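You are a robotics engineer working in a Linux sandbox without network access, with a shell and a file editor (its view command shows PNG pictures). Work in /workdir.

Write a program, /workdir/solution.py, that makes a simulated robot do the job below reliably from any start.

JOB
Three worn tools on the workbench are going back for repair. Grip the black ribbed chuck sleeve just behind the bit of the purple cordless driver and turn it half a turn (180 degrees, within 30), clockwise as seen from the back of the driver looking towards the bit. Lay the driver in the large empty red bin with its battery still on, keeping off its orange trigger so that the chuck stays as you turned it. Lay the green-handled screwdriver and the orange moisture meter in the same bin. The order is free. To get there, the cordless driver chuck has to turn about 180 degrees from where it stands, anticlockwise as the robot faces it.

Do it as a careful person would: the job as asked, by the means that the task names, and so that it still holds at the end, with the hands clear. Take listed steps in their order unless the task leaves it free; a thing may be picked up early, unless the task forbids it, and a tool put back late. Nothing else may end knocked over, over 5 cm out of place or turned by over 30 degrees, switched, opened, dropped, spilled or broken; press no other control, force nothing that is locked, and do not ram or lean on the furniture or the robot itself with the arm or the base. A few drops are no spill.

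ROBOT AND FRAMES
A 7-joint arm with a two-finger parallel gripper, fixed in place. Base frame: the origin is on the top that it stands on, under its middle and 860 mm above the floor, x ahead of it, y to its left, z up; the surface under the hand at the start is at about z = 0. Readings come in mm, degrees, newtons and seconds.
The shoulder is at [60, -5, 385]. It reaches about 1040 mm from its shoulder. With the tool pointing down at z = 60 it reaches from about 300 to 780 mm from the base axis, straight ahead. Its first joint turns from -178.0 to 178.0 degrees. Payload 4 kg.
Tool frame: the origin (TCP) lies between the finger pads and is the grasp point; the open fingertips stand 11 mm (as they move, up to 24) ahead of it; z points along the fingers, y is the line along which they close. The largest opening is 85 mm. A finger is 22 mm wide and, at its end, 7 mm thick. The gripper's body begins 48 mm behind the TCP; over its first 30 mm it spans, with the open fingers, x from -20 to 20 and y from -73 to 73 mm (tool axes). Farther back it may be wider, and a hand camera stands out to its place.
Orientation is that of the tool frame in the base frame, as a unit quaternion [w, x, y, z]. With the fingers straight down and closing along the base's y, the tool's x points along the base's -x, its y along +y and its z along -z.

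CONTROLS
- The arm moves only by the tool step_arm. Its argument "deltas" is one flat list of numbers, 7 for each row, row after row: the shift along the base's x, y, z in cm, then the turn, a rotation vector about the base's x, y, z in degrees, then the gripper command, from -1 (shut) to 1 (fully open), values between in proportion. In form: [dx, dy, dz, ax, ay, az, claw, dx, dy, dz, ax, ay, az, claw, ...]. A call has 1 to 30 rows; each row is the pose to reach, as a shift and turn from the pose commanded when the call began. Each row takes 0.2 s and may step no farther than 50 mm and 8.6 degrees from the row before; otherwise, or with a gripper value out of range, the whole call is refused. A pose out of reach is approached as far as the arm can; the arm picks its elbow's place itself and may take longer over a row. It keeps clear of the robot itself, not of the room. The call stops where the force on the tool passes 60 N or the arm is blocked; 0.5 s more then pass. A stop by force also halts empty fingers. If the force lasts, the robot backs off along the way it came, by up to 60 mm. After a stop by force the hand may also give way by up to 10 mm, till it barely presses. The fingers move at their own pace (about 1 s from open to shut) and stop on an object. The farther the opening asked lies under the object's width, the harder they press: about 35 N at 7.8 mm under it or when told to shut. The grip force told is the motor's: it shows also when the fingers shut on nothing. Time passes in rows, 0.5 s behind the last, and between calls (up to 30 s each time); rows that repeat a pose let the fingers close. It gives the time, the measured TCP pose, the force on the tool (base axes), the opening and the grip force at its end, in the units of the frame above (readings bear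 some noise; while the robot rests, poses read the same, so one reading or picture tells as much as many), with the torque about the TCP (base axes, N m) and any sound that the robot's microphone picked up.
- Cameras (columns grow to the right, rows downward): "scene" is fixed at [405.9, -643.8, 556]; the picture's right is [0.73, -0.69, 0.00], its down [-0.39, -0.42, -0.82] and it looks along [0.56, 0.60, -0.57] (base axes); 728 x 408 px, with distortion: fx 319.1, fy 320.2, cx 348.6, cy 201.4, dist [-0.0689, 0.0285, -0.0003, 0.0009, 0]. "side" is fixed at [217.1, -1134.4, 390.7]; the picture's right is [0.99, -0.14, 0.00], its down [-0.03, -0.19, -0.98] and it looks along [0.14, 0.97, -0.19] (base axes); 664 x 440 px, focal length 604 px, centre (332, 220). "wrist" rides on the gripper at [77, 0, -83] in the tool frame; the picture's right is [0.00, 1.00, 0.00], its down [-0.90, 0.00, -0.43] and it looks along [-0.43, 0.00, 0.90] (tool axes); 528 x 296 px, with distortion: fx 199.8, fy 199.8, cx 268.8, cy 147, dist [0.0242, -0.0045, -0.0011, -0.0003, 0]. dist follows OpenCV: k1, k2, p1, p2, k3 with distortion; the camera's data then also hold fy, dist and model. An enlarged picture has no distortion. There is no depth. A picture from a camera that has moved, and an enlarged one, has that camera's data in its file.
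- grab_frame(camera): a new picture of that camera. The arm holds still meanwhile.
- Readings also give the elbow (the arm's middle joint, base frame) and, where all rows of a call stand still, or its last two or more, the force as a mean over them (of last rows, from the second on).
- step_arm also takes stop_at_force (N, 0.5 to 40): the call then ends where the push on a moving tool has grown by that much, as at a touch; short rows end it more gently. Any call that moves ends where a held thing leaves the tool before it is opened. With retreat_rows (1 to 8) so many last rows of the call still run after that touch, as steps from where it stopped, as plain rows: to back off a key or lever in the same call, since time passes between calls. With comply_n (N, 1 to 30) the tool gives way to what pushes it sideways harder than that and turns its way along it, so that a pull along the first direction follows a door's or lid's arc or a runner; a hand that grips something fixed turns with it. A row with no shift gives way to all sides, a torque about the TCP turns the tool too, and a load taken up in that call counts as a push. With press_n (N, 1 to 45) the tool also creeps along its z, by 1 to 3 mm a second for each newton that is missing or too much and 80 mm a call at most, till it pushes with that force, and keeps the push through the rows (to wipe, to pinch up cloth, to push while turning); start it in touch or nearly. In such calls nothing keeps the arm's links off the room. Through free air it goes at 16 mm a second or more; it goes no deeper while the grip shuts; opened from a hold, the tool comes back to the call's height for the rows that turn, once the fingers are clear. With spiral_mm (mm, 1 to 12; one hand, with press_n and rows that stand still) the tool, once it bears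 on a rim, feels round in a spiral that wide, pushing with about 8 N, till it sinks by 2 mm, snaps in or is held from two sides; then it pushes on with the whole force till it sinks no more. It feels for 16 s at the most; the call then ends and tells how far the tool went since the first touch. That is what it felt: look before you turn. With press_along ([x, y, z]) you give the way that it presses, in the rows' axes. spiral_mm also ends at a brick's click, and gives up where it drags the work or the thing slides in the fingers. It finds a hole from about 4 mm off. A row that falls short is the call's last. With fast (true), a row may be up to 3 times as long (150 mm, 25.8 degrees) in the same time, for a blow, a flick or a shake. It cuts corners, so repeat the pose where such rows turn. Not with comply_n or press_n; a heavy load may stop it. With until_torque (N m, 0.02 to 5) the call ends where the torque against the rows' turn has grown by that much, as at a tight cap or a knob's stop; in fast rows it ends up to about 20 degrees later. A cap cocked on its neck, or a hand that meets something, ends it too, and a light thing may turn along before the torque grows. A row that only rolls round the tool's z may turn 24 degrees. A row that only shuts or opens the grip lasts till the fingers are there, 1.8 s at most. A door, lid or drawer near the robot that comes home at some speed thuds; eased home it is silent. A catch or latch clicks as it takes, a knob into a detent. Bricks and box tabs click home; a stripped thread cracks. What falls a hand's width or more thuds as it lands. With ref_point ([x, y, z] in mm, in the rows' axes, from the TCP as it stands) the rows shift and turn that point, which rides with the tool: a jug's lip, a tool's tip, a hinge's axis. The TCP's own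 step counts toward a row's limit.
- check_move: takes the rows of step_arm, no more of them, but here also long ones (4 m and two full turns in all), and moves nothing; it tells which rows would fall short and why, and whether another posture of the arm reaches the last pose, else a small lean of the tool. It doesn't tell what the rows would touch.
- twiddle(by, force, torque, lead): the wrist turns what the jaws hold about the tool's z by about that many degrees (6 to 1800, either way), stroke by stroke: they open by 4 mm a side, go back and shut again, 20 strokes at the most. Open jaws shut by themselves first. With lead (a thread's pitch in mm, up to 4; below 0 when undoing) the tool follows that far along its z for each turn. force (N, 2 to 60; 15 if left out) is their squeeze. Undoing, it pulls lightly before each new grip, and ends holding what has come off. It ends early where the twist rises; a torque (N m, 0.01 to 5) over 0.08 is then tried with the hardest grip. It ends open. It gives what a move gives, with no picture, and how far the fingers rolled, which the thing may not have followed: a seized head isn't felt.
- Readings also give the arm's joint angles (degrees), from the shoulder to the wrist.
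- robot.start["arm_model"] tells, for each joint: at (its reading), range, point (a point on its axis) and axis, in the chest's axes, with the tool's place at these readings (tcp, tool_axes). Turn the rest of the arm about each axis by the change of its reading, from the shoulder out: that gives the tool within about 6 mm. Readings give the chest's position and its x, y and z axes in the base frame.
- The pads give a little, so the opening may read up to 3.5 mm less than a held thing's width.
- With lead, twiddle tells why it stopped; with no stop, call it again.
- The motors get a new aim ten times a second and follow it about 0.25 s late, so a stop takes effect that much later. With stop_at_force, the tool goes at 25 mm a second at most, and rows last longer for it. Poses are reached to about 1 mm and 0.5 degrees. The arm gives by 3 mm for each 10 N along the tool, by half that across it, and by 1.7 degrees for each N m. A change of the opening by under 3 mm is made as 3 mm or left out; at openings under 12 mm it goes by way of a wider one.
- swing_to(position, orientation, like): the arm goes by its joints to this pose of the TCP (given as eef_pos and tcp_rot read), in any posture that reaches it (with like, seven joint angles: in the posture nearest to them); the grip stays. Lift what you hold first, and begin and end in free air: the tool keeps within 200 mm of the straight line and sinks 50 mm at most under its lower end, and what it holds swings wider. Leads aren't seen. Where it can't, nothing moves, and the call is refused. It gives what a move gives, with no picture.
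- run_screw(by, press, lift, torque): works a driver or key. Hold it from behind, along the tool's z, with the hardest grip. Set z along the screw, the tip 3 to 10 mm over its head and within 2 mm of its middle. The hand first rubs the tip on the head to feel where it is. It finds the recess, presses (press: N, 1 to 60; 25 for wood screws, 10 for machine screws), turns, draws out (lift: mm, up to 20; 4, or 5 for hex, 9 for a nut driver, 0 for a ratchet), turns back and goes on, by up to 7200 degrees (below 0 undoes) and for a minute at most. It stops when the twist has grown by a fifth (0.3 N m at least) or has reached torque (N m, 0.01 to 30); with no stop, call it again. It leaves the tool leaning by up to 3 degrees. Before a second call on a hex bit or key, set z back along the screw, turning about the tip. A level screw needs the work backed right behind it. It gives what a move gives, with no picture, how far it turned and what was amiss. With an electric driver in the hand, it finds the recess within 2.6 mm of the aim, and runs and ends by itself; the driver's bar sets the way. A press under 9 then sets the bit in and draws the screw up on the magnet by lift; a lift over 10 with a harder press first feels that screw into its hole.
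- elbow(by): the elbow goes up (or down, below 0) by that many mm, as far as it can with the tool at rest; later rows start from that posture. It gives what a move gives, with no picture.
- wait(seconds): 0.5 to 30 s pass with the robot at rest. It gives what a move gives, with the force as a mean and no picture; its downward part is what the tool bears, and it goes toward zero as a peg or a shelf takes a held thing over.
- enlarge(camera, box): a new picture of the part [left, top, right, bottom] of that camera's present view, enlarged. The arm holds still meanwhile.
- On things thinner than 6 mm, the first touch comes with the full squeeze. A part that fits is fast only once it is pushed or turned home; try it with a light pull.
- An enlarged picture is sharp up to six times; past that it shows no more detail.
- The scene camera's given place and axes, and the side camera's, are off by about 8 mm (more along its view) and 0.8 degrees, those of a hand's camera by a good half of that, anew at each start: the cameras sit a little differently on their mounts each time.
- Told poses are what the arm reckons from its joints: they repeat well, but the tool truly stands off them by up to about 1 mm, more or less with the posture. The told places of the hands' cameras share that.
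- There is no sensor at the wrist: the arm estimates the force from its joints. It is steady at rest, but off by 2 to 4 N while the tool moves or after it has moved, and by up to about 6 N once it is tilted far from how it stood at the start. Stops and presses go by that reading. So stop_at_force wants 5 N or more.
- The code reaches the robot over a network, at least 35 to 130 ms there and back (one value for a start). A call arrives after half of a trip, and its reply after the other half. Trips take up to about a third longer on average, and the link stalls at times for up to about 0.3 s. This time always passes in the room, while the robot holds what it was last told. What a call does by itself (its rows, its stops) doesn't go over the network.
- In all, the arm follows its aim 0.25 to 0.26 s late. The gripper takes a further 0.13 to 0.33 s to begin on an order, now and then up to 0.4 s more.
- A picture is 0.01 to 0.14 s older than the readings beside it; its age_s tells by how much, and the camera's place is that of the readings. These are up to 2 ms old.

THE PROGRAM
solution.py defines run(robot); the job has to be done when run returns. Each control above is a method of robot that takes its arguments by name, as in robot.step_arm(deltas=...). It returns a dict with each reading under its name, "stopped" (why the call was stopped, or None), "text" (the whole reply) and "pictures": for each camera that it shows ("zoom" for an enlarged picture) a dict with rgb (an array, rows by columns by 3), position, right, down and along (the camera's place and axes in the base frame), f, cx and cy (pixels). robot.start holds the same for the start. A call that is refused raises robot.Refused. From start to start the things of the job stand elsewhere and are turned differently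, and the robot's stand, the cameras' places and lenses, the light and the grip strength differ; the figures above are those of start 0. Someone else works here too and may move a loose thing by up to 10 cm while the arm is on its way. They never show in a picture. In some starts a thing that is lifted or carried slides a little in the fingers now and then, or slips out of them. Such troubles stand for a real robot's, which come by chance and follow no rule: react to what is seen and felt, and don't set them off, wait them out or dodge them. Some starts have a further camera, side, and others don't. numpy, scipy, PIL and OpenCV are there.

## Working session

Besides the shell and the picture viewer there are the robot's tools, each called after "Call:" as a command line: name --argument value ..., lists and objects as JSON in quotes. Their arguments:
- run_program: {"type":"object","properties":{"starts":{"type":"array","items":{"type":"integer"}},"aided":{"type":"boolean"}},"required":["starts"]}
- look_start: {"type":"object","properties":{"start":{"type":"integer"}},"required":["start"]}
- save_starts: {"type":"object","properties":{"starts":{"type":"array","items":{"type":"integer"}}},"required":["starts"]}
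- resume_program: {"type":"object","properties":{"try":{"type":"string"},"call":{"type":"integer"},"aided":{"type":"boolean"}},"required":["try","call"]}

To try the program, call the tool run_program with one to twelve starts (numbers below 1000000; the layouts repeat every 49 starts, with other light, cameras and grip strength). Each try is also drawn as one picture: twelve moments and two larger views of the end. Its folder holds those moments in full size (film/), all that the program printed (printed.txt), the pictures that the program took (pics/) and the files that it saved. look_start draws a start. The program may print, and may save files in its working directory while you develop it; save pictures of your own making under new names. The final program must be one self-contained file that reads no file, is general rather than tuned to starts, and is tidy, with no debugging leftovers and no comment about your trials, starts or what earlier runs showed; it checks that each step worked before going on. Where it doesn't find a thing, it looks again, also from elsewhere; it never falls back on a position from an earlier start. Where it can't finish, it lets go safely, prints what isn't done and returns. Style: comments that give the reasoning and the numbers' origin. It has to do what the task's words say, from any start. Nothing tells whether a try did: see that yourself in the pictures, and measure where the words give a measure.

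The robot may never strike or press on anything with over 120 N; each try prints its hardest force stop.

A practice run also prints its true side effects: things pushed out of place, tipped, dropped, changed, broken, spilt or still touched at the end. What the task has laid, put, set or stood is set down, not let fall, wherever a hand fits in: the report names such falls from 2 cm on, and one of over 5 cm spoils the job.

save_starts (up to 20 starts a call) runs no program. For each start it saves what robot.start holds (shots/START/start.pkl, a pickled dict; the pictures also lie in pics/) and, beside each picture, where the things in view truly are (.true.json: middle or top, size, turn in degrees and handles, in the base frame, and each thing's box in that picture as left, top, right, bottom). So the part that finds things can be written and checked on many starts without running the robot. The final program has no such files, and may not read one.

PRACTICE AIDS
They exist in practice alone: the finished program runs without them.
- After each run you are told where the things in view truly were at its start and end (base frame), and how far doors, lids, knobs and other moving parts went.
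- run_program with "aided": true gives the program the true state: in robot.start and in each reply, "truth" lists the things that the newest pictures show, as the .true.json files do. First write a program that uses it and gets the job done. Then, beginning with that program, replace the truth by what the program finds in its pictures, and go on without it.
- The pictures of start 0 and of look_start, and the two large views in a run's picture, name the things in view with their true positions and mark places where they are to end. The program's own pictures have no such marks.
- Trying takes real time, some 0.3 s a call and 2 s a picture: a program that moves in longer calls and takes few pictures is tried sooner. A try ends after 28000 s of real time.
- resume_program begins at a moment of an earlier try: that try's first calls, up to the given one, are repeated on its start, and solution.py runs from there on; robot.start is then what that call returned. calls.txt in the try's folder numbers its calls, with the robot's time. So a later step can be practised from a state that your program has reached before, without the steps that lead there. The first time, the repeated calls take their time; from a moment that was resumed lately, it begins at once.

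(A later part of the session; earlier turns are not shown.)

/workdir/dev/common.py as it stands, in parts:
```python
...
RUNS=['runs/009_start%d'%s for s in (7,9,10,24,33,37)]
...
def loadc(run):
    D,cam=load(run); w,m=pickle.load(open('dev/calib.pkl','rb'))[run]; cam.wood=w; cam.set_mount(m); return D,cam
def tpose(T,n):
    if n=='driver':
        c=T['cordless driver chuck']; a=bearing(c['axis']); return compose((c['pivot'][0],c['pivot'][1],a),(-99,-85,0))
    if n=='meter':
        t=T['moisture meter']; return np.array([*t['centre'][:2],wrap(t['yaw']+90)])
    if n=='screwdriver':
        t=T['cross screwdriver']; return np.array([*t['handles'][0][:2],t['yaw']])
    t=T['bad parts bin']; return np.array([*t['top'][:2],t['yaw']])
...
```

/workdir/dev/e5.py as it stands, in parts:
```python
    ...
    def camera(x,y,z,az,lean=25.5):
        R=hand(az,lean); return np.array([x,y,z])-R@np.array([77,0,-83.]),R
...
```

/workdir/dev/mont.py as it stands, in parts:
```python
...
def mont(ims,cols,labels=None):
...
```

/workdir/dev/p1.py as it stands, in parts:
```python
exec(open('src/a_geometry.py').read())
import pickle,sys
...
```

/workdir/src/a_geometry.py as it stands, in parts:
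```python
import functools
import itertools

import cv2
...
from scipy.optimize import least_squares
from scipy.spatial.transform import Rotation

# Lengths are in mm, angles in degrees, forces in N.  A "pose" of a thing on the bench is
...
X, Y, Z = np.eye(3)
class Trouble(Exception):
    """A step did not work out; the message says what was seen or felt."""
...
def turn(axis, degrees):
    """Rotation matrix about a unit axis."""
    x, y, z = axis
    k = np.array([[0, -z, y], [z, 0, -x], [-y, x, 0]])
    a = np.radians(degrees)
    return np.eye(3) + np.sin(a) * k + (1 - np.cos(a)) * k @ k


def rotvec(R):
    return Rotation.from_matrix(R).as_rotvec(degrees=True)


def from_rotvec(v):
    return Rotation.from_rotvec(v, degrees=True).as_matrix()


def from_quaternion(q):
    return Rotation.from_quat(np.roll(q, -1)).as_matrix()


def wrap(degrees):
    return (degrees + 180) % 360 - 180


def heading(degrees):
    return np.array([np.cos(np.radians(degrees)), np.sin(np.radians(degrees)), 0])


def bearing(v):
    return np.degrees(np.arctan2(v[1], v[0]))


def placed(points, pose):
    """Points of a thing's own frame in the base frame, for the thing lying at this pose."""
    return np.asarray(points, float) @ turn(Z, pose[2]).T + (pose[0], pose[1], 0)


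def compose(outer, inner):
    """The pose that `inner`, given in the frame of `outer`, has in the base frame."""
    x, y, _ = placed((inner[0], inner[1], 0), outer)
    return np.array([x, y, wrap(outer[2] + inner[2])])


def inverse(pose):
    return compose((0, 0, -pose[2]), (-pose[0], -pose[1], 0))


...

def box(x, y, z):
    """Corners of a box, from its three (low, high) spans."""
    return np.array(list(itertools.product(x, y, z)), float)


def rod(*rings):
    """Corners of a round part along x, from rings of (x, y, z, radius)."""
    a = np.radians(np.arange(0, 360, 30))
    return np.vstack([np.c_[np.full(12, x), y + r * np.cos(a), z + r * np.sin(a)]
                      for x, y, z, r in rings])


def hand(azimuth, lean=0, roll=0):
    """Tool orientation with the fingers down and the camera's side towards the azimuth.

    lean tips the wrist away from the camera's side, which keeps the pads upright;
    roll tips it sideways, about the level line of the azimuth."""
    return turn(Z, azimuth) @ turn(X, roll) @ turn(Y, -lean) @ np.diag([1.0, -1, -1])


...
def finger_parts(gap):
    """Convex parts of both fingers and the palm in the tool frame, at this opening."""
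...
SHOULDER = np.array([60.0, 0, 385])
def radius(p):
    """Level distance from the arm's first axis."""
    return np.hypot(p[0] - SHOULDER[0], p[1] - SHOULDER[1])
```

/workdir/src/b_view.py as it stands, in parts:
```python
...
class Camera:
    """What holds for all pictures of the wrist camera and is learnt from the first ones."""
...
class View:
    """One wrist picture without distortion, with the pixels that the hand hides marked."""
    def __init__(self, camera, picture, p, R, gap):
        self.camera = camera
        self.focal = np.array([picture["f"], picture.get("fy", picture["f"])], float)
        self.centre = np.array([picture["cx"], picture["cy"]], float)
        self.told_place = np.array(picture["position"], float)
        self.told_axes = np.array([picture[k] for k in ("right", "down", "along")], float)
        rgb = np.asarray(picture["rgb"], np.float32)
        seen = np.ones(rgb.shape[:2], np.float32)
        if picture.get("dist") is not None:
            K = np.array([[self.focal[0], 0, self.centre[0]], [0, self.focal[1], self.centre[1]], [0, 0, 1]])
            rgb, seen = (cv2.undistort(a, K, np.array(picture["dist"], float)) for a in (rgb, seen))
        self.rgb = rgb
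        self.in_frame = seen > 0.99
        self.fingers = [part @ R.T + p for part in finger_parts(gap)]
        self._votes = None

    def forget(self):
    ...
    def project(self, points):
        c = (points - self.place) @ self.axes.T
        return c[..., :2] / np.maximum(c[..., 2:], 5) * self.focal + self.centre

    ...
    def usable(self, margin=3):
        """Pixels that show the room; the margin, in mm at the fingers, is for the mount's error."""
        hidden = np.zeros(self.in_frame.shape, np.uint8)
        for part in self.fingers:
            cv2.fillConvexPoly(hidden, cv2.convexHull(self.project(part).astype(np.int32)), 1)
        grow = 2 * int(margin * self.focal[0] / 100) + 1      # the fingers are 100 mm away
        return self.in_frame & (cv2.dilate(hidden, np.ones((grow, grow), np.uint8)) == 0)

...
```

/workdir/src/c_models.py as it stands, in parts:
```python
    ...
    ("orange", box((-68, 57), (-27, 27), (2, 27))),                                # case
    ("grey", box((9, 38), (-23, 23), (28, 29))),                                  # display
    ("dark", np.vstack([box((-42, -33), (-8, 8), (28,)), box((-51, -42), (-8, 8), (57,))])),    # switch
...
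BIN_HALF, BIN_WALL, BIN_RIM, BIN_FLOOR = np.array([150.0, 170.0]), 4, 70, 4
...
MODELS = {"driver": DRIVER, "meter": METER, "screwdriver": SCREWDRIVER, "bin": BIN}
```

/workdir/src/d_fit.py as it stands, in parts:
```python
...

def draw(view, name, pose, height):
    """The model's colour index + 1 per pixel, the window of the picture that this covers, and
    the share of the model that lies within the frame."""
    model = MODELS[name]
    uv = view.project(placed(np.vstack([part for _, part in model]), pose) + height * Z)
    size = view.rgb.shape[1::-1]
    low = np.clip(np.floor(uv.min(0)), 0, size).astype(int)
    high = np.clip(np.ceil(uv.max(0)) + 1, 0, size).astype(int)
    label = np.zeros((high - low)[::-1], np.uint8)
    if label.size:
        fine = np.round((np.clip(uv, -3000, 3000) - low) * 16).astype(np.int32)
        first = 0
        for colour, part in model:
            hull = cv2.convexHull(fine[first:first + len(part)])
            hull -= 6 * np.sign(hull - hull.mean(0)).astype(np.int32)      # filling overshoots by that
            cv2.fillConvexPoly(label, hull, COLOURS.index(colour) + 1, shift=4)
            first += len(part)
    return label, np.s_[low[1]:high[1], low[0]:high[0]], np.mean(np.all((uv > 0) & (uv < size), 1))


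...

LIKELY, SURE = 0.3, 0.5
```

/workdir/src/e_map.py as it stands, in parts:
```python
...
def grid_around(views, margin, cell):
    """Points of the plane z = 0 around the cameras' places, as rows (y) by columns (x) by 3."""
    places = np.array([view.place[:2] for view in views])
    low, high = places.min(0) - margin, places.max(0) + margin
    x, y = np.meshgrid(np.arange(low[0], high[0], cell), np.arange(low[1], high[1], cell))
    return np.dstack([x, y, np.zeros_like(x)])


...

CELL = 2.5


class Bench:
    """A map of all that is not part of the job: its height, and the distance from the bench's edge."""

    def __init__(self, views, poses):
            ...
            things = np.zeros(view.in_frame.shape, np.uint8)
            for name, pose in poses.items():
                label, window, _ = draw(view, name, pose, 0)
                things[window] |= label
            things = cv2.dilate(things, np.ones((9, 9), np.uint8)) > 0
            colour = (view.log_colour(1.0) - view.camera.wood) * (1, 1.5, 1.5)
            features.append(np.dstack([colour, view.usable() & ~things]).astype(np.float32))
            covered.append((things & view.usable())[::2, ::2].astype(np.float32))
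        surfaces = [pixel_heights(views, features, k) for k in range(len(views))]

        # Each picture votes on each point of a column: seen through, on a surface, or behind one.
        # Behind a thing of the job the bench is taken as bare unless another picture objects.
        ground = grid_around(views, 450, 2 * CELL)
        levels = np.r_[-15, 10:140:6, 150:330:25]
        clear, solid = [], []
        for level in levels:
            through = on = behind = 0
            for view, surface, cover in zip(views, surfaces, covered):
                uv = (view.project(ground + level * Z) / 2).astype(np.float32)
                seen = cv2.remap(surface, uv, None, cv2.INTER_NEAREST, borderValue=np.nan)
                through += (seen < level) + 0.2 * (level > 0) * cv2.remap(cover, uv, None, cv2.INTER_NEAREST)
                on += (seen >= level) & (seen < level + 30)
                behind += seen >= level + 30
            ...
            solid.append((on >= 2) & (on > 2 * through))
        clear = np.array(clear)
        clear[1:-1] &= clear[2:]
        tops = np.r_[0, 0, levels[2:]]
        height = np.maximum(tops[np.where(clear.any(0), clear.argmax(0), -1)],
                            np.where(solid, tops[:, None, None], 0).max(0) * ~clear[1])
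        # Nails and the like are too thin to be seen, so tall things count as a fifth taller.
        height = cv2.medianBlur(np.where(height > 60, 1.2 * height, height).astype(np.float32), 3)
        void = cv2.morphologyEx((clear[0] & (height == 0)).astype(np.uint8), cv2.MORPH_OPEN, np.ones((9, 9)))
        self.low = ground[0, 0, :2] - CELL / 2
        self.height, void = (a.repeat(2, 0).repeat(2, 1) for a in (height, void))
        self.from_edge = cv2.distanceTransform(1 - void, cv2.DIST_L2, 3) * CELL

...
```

```bash
cd /workdir && python3 - <<'EOF'
import re
def sub(path, old, new):
    s=open(path).read(); assert s.count(old)==1,(path,old,s.count(old)); open(path,'w').write(s.replace(old,new))
sub('src/a_geometry.py','import functools\nimport itertools\n','import collections\nimport copy\nimport functools\nimport itertools\n')
sub('src/a_geometry.py','from scipy.spatial.transform import Rotation\n','from scipy.spatial import ConvexHull\nfrom scipy.spatial.transform import Rotation\n')
sub('src/a_geometry.py','''def box(x, y, z):''','''def apart(a, b, lever=80):
    """How far two poses differ in mm, a turn counting as its way at the end of this lever."""
    return np.hypot(b[0] - a[0], b[1] - a[1]) + lever * np.radians(abs(wrap(b[2] - a[2])))


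def box(x, y, z):''')
sub('src/b_view.py','''        self.fingers = [part @ R.T + p for part in finger_parts(gap)]
        self._votes = None
''','''        self.blinds = [part @ R.T + p for part in finger_parts(gap)]
        self._votes = None

    def behind(self, parts):
        """The same picture with these convex parts counted as hiding the room, too."""
        view = copy.copy(self)
        view.blinds, view._votes = self.blinds + parts, None
        return view
''')
sub('src/b_view.py','''        for part in self.fingers:
            cv2.fillConvexPoly(hidden, cv2.convexHull(self.project(part).astype(np.int32)), 1)''','''        for part in self.blinds:
            corners = np.clip(self.project(part), -3000, 3000).astype(np.int32)
            cv2.fillConvexPoly(hidden, cv2.convexHull(corners), 1)''')
sub('src/c_models.py','box((9, 38), (-23, 23), (28, 29))),                                  # display','box((9, 38), (-23, 23), (27, 28))),                                   # display')
sub('src/d_fit.py','\n\nLIKELY, SURE = 0.3, 0.5\n','')
sub('src/d_fit.py','def draw(view','LIKELY, SURE = 0.3, 0.5       # a thing in plain view scores 0.4 to 0.95, a look-alike less\n\n\ndef draw(view')
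s=open('src/e_map.py').read()
s=s.replace('CELL = 2.5\n\n\nclass Bench:\n    """A map of all that is not part of the job: its height, and the distance from the bench\'s edge."""','CELL = 5\n\n\nclass Bench:\n    """A map of all that is not part of the job: its height, and the bench\'s front edge."""')
s=s.replace('grid_around(views, 450, 2 * CELL)','grid_around(views, 450, CELL)')
i=s.index('        void = cv2.morphologyEx')
s=s[:i]+'''        # Specks of under 5 cm2 are mismatches, at the outline of a thing or the bench's edge.
        _, labels, stats, _ = cv2.connectedComponentsWithStats((height > 0).astype(np.uint8))
        height[stats[labels, cv2.CC_STAT_AREA] * CELL ** 2 < 500] = 0
        self.low, self.height = ground[0, 0], height
        self.outward, self.edge = front_edge(ground[height == 0], clear[0][height == 0])

    def inland(self, points):
        """How far each point lies behind the front edge."""
        return self.edge - np.asarray(points)[..., :2] @ self.outward


def front_edge(points, void):
    """The straight line that best parts the points where one sees past the bench from the rest,
    as its outward normal and its distance from the origin."""
    points, gain = points[::3, :2], np.where(void[::3], 1, -1)
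    best = 0, X[:2], np.inf
    for way in range(360):
        outward = heading(way)[:2]
        along = points @ outward
        order = np.argsort(-along)
        sums = np.cumsum(gain[order])
        if sums.max() > best[0]:
            best = sums.max(), outward, along[order[sums.argmax()]]
    return best[1:]
'''
open('src/e_map.py','w').write(s)
EOF
cat > src/f_arm.py <<'EOF'


# ------------------------------------------------------------------------------------------
# The arm
# ------------------------------------------------------------------------------------------

UPPER_ARM, FOREARM, WRIST_TO_TCP = 420.8, 314.4, 309.5      # from the arm model's joint axes
LONGEST = 720       # shoulder to wrist: the elbow is still bent by 23 degrees
NEAREST = 255       # wrist to first axis: the elbow is still short of its stop
MOST_BURDEN = 33.7  # N m: the shoulder gives way at about 35
CRUISE = 200        # the hand passes over all that stands on the bench (up to 120 high)
LOOKOUT = 360       # ... and over its back wall (305), before anything is known


def wrist_of(p, R):
    return p - WRIST_TO_TCP * R[:, 2]


def posture(p, R):
    """Joint angles for this tool pose, with the elbow straight up."""
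    reach = wrist_of(p, R) - SHOULDER
    span = np.linalg.norm(reach)

    def corner(a, b, opposite):
        return np.degrees(np.arccos(np.clip((a * a + b * b - opposite ** 2) / (2 * a * b), -1, 1)))

    elbow = 180 - corner(UPPER_ARM, FOREARM, span)
    shoulder = np.degrees(np.arccos(reach[2] / span)) - corner(UPPER_ARM, span, FOREARM)
    M = (turn(Z, bearing(reach)) @ turn(Y, shoulder + elbow)).T @ R * (-1, -1, 1)
    twist, bend, spin = -bearing(M[:, 2]), np.degrees(np.arccos(min(M[2, 2], 1))), -bearing(M[2] * (-1, 1, 1))
    if abs(twist) > 90:                                      # the wrist bends the other way
        twist, bend, spin = wrap(twist + 180), -bend, wrap(spin + 180)
    return np.array([bearing(reach), shoulder, 0, elbow, twist, bend, spin])


def burden(p, R):
    """The shoulder's torque with the driver in the hand.  The arm weighs like 19.4 N at the elbow,
    as much at the wrist and 10 N at the TCP; the driver adds 16 N."""
    way, shoulder = posture(p, R)[:2]
    elbow_out = UPPER_ARM * np.sin(np.radians(shoulder))
    return (19.4 * (elbow_out + radius(wrist_of(p, R))) + 26 * (p - SHOULDER) @ heading(way)) / 1000


def too_far(p, R):
    return np.linalg.norm(wrist_of(p, R) - SHOULDER) > LONGEST


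def within_reach(p, R):
    """Whether the arm gets there with some 20 degrees to spare in its last joint."""
    if too_far(p, R) or radius(wrist_of(p, R)) < NEAREST:
        return False
    joints = posture(p, R)
    return max(abs(joints[6]), abs(wrap(attitude(R)[0] - joints[0]))) < 152


def drawn_in(p, R, most_burden=np.inf):
    """The pose, moved straight towards or away from the arm as far as reach and load demand."""
    wrist = wrist_of(p, R)
    outward = heading(bearing(wrist - SHOULDER))
    p = p + max(NEAREST - radius(wrist), 0) * outward
    while (too_far(p, R) or burden(p, R) > most_burden) and radius(wrist_of(p, R)) > NEAREST:
        p = p - 2 * outward
    return p, R


def attitude(R):
    """The azimuth, lean and roll for which hand() gives this orientation."""
    return (bearing((-R[1, 1], R[0, 1])), np.degrees(np.arctan2(R[2, 0], -R[2, 2])),
            -np.degrees(np.arcsin(R[2, 1])))


def route(start, end):
    """Tool poses about 25 mm apart that go evenly in the wrist's bearing and radius and in the
    hand's attitude to that bearing, so that the last joint never winds up."""
    def polar(p, R):
        way = bearing(wrist_of(p, R) - SHOULDER)
        azimuth, lean, roll = attitude(R)
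        return np.array([way, radius(wrist_of(p, R)), p[2], wrap(azimuth - way), lean, roll])

    a, b = polar(*start), polar(*end)
    count = int(max(abs(b - a) * (10, 1, 1, 3, 5, 5)) / 25) + 2      # mm of motion for each unit
    poses = []
    for way, out, height, azimuth, lean, roll in np.linspace(a, b, count):
        R = hand(way + azimuth, lean, roll)
        x, y, _ = SHOULDER + out * heading(way) + WRIST_TO_TCP * R[:, 2]
        poses.append((np.array([x, y, height]), R))
    return poses


def at_height(p, height):
    return np.array([p[0], p[1], height])


def camera_over(spot, height, side=0):
    """The tool pose that holds the camera over this spot, looking straight down, with the top of
    its picture turned by `side` degrees from straight outward."""
    R = hand(bearing(spot - SHOULDER[:len(spot)]) + side, 25.5)      # its tilt on the hand
    return drawn_in(at_height(spot, height) - R @ (77, 0, -83), R)


class Arm:
    """The robot's controls.  Rows are worked out from the measured pose, which takes up any sag."""

    def __init__(self, robot):
        self.robot, self.camera = robot, Camera()
        self.opening = 85.0
        self.read(robot.start)

    def read(self, reply):
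        self.p, self.R = np.array(reply["eef_pos"], float), from_quaternion(reply["tcp_rot"])
        self.gap = reply["finger_gap"]

    def claw(self):
        return float(np.clip(self.opening / 42.5 - 1, -1, 1))

    def attempt(self, poses, step=40.0, guard=None):
        """Go straight through these tool poses, `step` mm a row, or till the push has grown by
        `guard` N.  Returns why the arm stopped short, or None."""
        rows, (p0, R0) = [], (self.p, self.R)
        for p, R in poses:
            swing = rotvec(R @ R0.T)
            # Turns are slowed in step with shifts, since a degree moves the wrist by 5 mm.
            count = int(max(np.linalg.norm(p - p0) / step, np.linalg.norm(swing) / min(step / 3, 8.4))) + 1
            rows += [(p0 + (p - p0) * k / count, from_rotvec(swing * k / count) @ R0)
                     for k in range(1, count + 1)]
            p0, R0 = p, R
        rows.append(rows[-1])
        options, (p0, R0) = {"stop_at_force": guard} if guard else {}, (self.p, self.R)
        for first in range(0, len(rows), 30):
            batch = rows[first:first + 30]
            deltas = [np.r_[(p - p0) / 10, rotvec(R @ R0.T), self.claw()] for p, R in batch]
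            reply = self.robot.step_arm(deltas=np.ravel(deltas).tolist(), **options)
            self.read(reply)
            if reply["stopped"] or "out of reach" in reply["text"]:
                return reply["stopped"] or "the pose was out of reach"
            p0, R0 = batch[-1]
        return None

    def move(self, poses, step=40.0, guard=None):
        why = self.attempt(poses, step, guard)
        if why:
            raise Trouble(f"the arm stopped at {self.p.round()}: {why}")

    def rise(self, height):
        """Straight up while the hand may be among things, and only then inward if reach demands."""
        if self.p[2] < height - 5:
            low = [drawn_in(at_height(self.p, 130), self.R)] if self.p[2] < 130 < height else []
            self.move(low + [drawn_in(at_height(self.p, height), self.R)], 30)

    def swing(self, p, R):
        """Go by the joints into the elbow-up posture.  Such a move may sink by 50 mm."""
        self.rise(LOOKOUT)
        p, R = drawn_in(at_height(p, max(p[2], LOOKOUT)), R)
        try:
            self.read(self.robot.swing_to(position=p.tolist(), like=posture(p, R).tolist(),
                                          orientation=np.roll(Rotation.from_matrix(R).as_quat(), 1).tolist()))
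        except self.robot.Refused:
            self.move([drawn_in(*pose) for pose in route((self.p, self.R), (p, R))])

    def travel(self, p, R):
        """Take the empty hand over everything to this pose."""
        self.rise(CRUISE)
        over = drawn_in(at_height(p, max(p[2], CRUISE)), R)
        if self.attempt([drawn_in(*pose) for pose in route((self.p, self.R), over)[1:]], 45):
            self.swing(*over)
            self.move([over])
        if p[2] < CRUISE:
            self.move([drawn_in(p, R)], 25)

    def grip(self, opening):
        """Move the fingers alone; returns the gap at which they end."""
        self.opening = opening
        self.read(self.robot.step_arm(deltas=[0, 0, 0, 0, 0, 0, self.claw()] * 4))
        return self.gap

    def view(self, picture):
        return View(self.camera, picture, self.p, self.R, self.gap)

    def look(self):
        return self.view(self.robot.grab_frame(camera="wrist")["pictures"]["wrist"])
EOF
cat > src/g_room.py <<'EOF'


# ------------------------------------------------------------------------------------------
# Clearance
# ------------------------------------------------------------------------------------------

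FAR = 60.0      # no clearance counts for more than this
STEEP = 3       # heights are known better than places, so a gap above or below counts thrice

SOLIDS = {name: [part for _, part in model] for name, model in MODELS.items()}
SOLIDS["bin's outline"] = SOLIDS["bin"]
SOLIDS["bin"] = [wall * (side, side, 1) for side in (1, -1) for wall in (
    box((BIN_HALF[0] - BIN_WALL, BIN_HALF[0]), (-BIN_HALF[1], BIN_HALF[1]), (0, BIN_RIM)),
    box((-BIN_HALF[0], BIN_HALF[0]), (BIN_HALF[1] - BIN_WALL, BIN_HALF[1]), (0, BIN_RIM)))]

# Behind the palm, in the tool frame: the round wrist, the camera, a block opposite, a second camera.
HAND_BODY = [rod((-78, 0, 0, 42), (-310, 0, 0, 46))[:, ::-1], box((36, 98), (-16, 16), (-125, -78)),
             box((-58, -36), (-20, 20), (-120, -80)), box((30, 82), (-46, 46), (-168, -143))]


def skin(parts, spacing):
    """Points about this far apart on the edges and diagonals of convex parts."""
    points = list(parts)
    for part in parts:
        for corners in ConvexHull(part).simplices:
            for a, b in itertools.combinations(part[corners], 2):
                points.append(np.linspace(a, b, int(np.linalg.norm(b - a) / spacing) + 2))
    points = np.vstack(points)
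    return points[np.unique(points // (0.7 * spacing), axis=0, return_index=True)[1]]


@functools.cache
def skin_of(name):
    return skin(SOLIDS[name], {"meter": 7, "screwdriver": 8}.get(name, 14))


@functools.cache
def hand_skin(gap):
    return np.vstack([skin(finger_parts(gap), 8), skin(HAND_BODY, 16)])


def hand_at(p, R, gap):
    return hand_skin(round(gap)) @ R.T + p


class Field:
    """The distance from a solid (negative inside), which is given as levels by rows by columns
    of cells, the first of them at `low`."""

    def __init__(self, solid, low, cell):
        def depth(mask):
            return np.minimum(cv2.distanceTransform(mask.astype(np.uint8), cv2.DIST_L2, 5), FAR) * cell

        self.low, self.cell = low, cell
        self.values = np.array([np.minimum(depth(~layer) - depth(layer) - cell / 2, FAR) for layer in solid])
        for values in (self.values, self.values[::-1]):
            for beyond, layer in zip(values, values[1:]):
                np.minimum(layer, np.maximum(beyond, -cell) + STEEP * cell, out=layer)

    def __call__(self, points):
        cells = ((points - self.low) / self.cell + 0.5).astype(int)
        return self.values.take(np.ravel_multi_index(np.moveaxis(cells, -1, 0)[::-1], self.values.shape, "clip"))


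@functools.cache
def field_of(name, cell=2):
    corners = np.vstack(SOLIDS[name])
    low, high = at_height(corners.min(0) - FAR - 4, 0), corners.max(0) + (FAR + 4, FAR + 4, FAR / STEEP + 6)
    solid = np.zeros(((high - low) // cell).astype(int)[::-1], bool)
    for part in SOLIDS[name]:
        first, last = (((bound - low) // cell).astype(int) for bound in (part.min(0), part.max(0) + 2 * cell))
        cells = np.mgrid[tuple(map(slice, first, last))].reshape(3, -1).T
        faces = ConvexHull(part).equations
        inside = np.all((low + cells * cell) @ faces[:, :3].T + faces[:, 3] < 0.5, 1)
        solid[tuple(cells[inside].T[::-1])] = True
    return Field(solid, low, cell)


@functools.lru_cache(1)
def furniture(bench):
    return Field(np.arange(0, 400, CELL)[:, None, None] < bench.height, bench.low, CELL)


class Room:
    """The bench with the things of the job at given poses: as they are, or as they will be."""

    def __init__(self, bench, poses, reserved=()):
        self.bench, self.poses, self.reserved = bench, poses, list(reserved)

    def having(self, poses):
        return Room(self.bench, {**self.poses, **poses}, self.reserved)

    def reserving(self, solids):
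        """With more (name, pose) pairs to keep clear of."""
        return Room(self.bench, self.poses, self.reserved + list(solids))

    def floor(self, pose):
        """The height of what a thing at this pose lies on."""
        inside = np.all(abs(compose(inverse(self.poses["bin"]), pose)[:2]) < BIN_HALF)
        return BIN_FLOOR * inside

    def base(self, name, pose=None):
        return 0 if name.startswith("bin") else self.floor(self.poses[name] if pose is None else pose)

    def in_bin(self, name):
        """Whether all of the thing lies within the bin's outline."""
        points = placed(skin_of(name), compose(inverse(self.poses["bin"]), self.poses[name]))
        return bool(np.all(abs(points[:, :2]) < BIN_HALF + 3))

    def distance(self, points, name, pose):
        local = placed(points, inverse(pose)) - self.base(name, pose) * Z
        return field_of(name)(local).min(-1)

    def clearance(self, points, *skip):
        """The least distance of each set of points from the furniture and the things not skipped."""
        least = furniture(self.bench)(points).min(-1)
        for name, pose in [item for item in self.poses.items() if item[0] not in skip] + self.reserved:
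            least = np.minimum(least, self.distance(points, name, pose))
        return least

    def room_for(self, name, poses, *skip, lift=0):
        """The clearance that the thing would have at each of these poses."""
        points = skin_of(name) + (self.base(name, poses[0]) + lift) * Z
        return np.concatenate([self.clearance(np.array([placed(points, pose) for pose in poses[k:k + 200]]), name, *skip)
                               for k in range(0, len(poses), 200)])
EOF
sed -i 's/\[a-e\]_\*/[a-z]_*/' dev/common.py
cat > dev/t1.py <<'EOF'
exec(open('dev/common.py').read())
for n in SOLIDS:
    t=time.time(); f=field_of(n); print(n,len(skin_of(n)),f.values.shape,f.values.dtype,time.time()-t)
print(len(hand_skin(50)))
for a in [(30,10,5),(-130,-20,15),(170,35,-12)]: print(attitude(hand(*a)))
for r,l in [(585,0),(600,0),(635,20),(650,30)]: print(burden(np.array([60+r,0,40.]),hand(0,l)))
def showmap(b,size=600):
    a=cv2.applyColorMap((b.height*1.6+32).clip(0,255).astype(np.uint8),cv2.COLORMAP_TURBO)
    y,x=np.mgrid[:a.shape[0],:a.shape[1]]; a[b.inland(np.dstack([x,y])*CELL+b.low[:2])<0]//=2
    return cv2.resize(a[::-1],None,fx=size/max(a.shape),fy=size/max(a.shape),interpolation=cv2.INTER_AREA)
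ims=[]
for run in RUNS:
    D,cam=loadc(run); DD=[d for d in D if d['tag'] in('survey','first','bad parts bin','cordless driver','moisture meter')]; V=[d['v'] for d in DD]
    poses={n:tpose(DD[-1]['T'],n) for n in MODELS}
    t=time.time(); b=Bench(V,poses); t1=time.time(); furniture(b); print(t1-t,time.time()-t1,b.outward,b.edge,poses['driver'],b.inland(poses['bin'])); ims.append(showmap(b,450))
    pickle.dump((b.__dict__,poses),open('dev/bench%s.pkl'%run.split('start')[1],'wb'))
cv2.imwrite('dev/m1.png',mont(ims,3))
EOF
python3 dev/t1.py
```

```text
driver 604 (46, 200, 183) float32 0.3097348213195801
meter 315 (41, 91, 134) float32 0.01966404914855957
screwdriver 380 (28, 80, 166) float32 0.0991668701171875
bin 604 (48, 234, 214) float32 0.08163642883300781
bin's outline 352 (48, 234, 214) float32 0.41436314582824707
1206
(np.float64(29.999999999999996), np.float64(10.0), np.float64(5.0))
(np.float64(-130.0), np.float64(-20.0), np.float64(14.999999999999998))
(np.float64(170.0), np.float64(35.0), np.float64(-12.000000000000002))
33.7822811185154
34.558965564508775
33.818419127057105
33.5907254965303
8.975790023803711 0.09357810020446777 [-0.03 -1.  ] 149.11398931210604 [ 749.  485. -180.] 170.1933276844942
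9.335422992706299 0.07763028144836426 [-1.    0.09] 141.89086238791995 [ 485. -649.   90.] 205.82569603683356
9.16303300857544 0.0803678035736084 [-0. -1.] 168.78027781281537 [ 649.  485. -180.] 176.78027781281548
9.491376161575317 0.09156680107116699 [-0.77 -0.64] 129.29922812150338 [ 908.11 -221.9   135.  ] 193.29347272537638
8.940066814422607 0.07869911193847656 [-0.07 -1.  ] 168.88365280441823 [ 699.  485. -180.] 190.31116841273578
9.322233438491821 0.09211158752441406 [-0.02 -1.  ] 189.65539547874 [ 799.  485. -180.] 198.7177360631773
```

View /workdir/dev/m1.png

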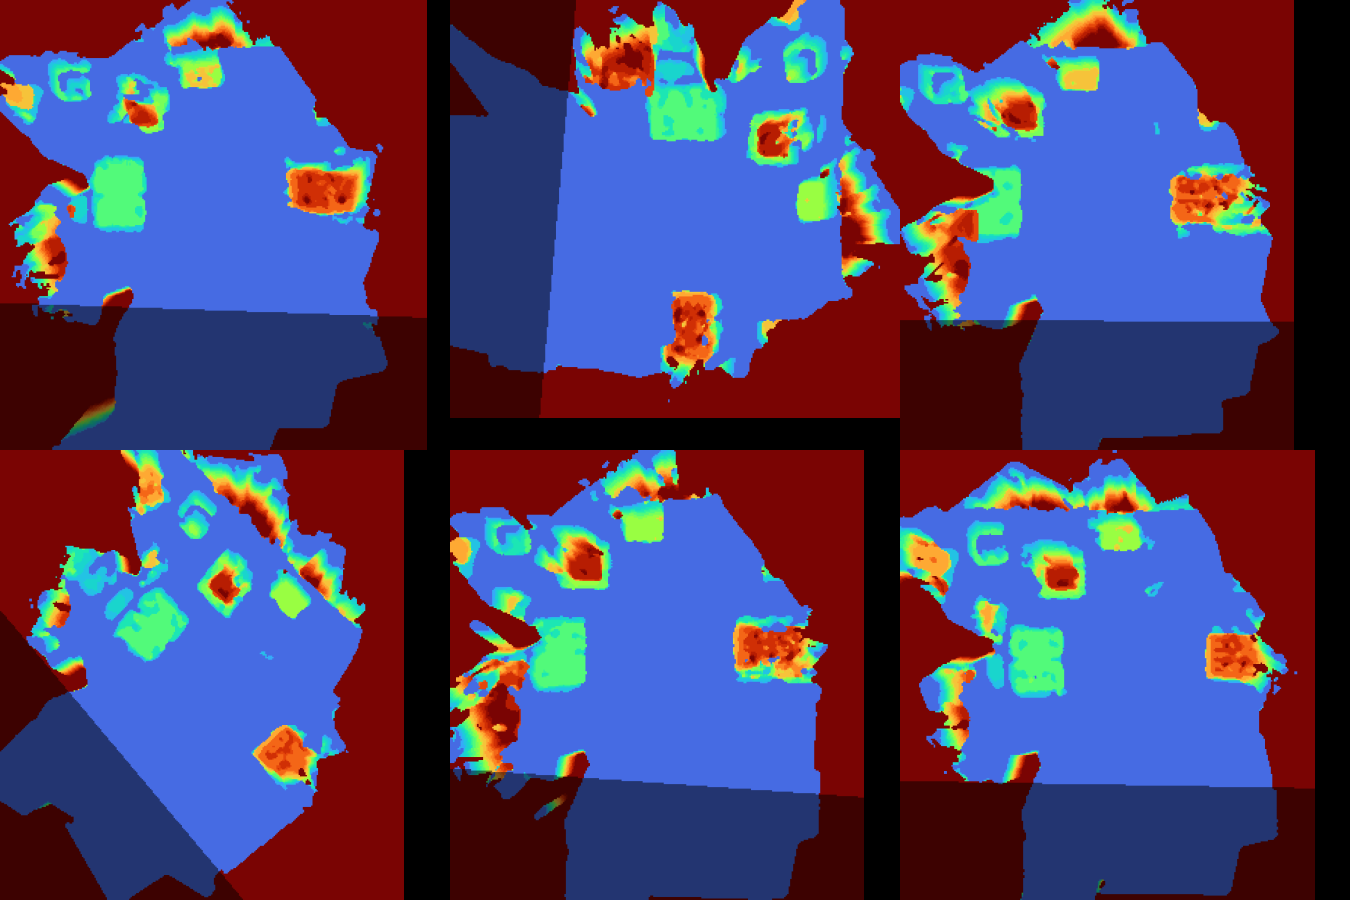

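```bash
cd /workdir && python3 - <<'EOF'
s=open('src/e_map.py').read()
i=s.index('        clear, solid = [], []'); j=s.index('    def inland')
s=s[:i]+'''        def seen(images, level, outside):
            return np.array([cv2.remap(image, (view.project(ground + level * Z) / 2).astype(np.float32), None,
                                       cv2.INTER_NEAREST, borderValue=outside) for view, image in zip(views, images)])

        # Each picture votes on each point of a column: seen through, on a surface, or behind one.
        # Behind a thing of the job the bench is taken as bare unless another picture objects.
        levels = np.r_[10:140:6, 150:330:25]
        clear, solid = [], []
        for level in levels:
            above = seen(surfaces, level, np.nan) - level
            through = (above < 0).sum(0) + 0.2 * seen(covered, level, 0).sum(0)
            on, behind = ((above >= 0) & (above < 30)).sum(0), (above >= 30).sum(0)
            clear.append((through > 0) & (through >= on + 0.4 * behind))
            solid.append((on >= 2) & (on > 2 * through))
        clear = np.array(clear)
        clear[:-1] &= clear[1:]
        tops = np.r_[0, levels[1:]]
        height = np.maximum(tops[np.where(clear.any(0), clear.argmax(0), -1)],
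                            np.where(solid, tops[:, None, None], 0).max(0) * ~clear[0])
        # Nails and the like are too thin to be seen, so tall things count as a fifth taller.
        height = cv2.medianBlur(np.where(height > 60, 1.2 * height, height).astype(np.float32), 3)
        # Low specks of under 15 cm2 are mismatches, in the shadow of a thing or at the bench's edge.
        _, labels, stats, _ = cv2.connectedComponentsWithStats((height > 0).astype(np.uint8))
        height[(stats[labels, cv2.CC_STAT_AREA] * CELL ** 2 < 1500) & (height < 45)] = 0
        self.low, self.height = ground[0, 0], height
        on_top = seen(surfaces, 0, np.nan)
        self.votes = np.sign((on_top < 0).sum(0) - (on_top == 0).sum(0)) * (height == 0)
        self.outward, self.edge = front_edge(ground, self.votes)

'''+s[j:]
s=s.replace('''        # Each picture votes on each point of a column: seen through, on a surface, or behind one.
        # Behind a thing of the job the bench is taken as bare unless another picture objects.
        ground = grid_around(views, 450, CELL)
        levels = np.r_[-15, 10:140:6, 150:330:25]
''','''        ground = grid_around(views, 450, CELL)

''').replace('''range(len(views))]

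        ground''','''range(len(views))]
        ground''')
i=s.index('def front_edge')
s=s[:i]+'''def front_edge(points, votes):
    """The straight line that best parts the points where one sees past the bench (vote 1) from
    those on its top (-1), as its outward normal and its distance from the origin."""
    points, votes = points[votes != 0][::3, :2], votes[votes != 0][::3]
    best = 0, X[:2], np.inf
    for way in range(360):
        outward = heading(way)[:2]
        along = points @ outward
        order = np.argsort(-along)
        sums = np.cumsum(votes[order])
        if sums.max() > best[0]:
            best = sums.max(), outward, along[order[sums.argmax()]]
    return best[1:]
'''
open('src/e_map.py','w').write(s)
EOF
sed -i 's/^    y,x=np.mgrid/    a[b.votes>0]=255; a[(b.votes==0)\&(b.height==0)]=128\n    y,x=np.mgrid/' dev/t1.py; python3 dev/t1.py | tail -6
```

```text
10.365861177444458 0.09186792373657227 [-0. -1.] 149.16790586662057 [ 749.  485. -180.] 138.16790586662074
10.294835090637207 0.07568144798278809 [-1.    0.02] 146.25664238554555 [ 485. -649.   90.] 158.2588374861653
10.294355392456055 0.0918116569519043 [-0. -1.] 153.7802778128153 [ 649.  485. -180.] 161.78027781281543
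11.152073383331299 0.09428644180297852 [-0.71 -0.71] 153.48567783952973 [ 908.11 -221.9   135.  ] 134.39379474749313
10.795565128326416 0.10889649391174316 [ 0.02 -1.  ] 164.2887166120461 [ 699.  485. -180.] 113.94832149496929
9.78317403793335 0.10327577590942383 [ 0.02 -1.  ] 163.58564107008286 [ 799.  485. -180.] 142.52512814376917
```

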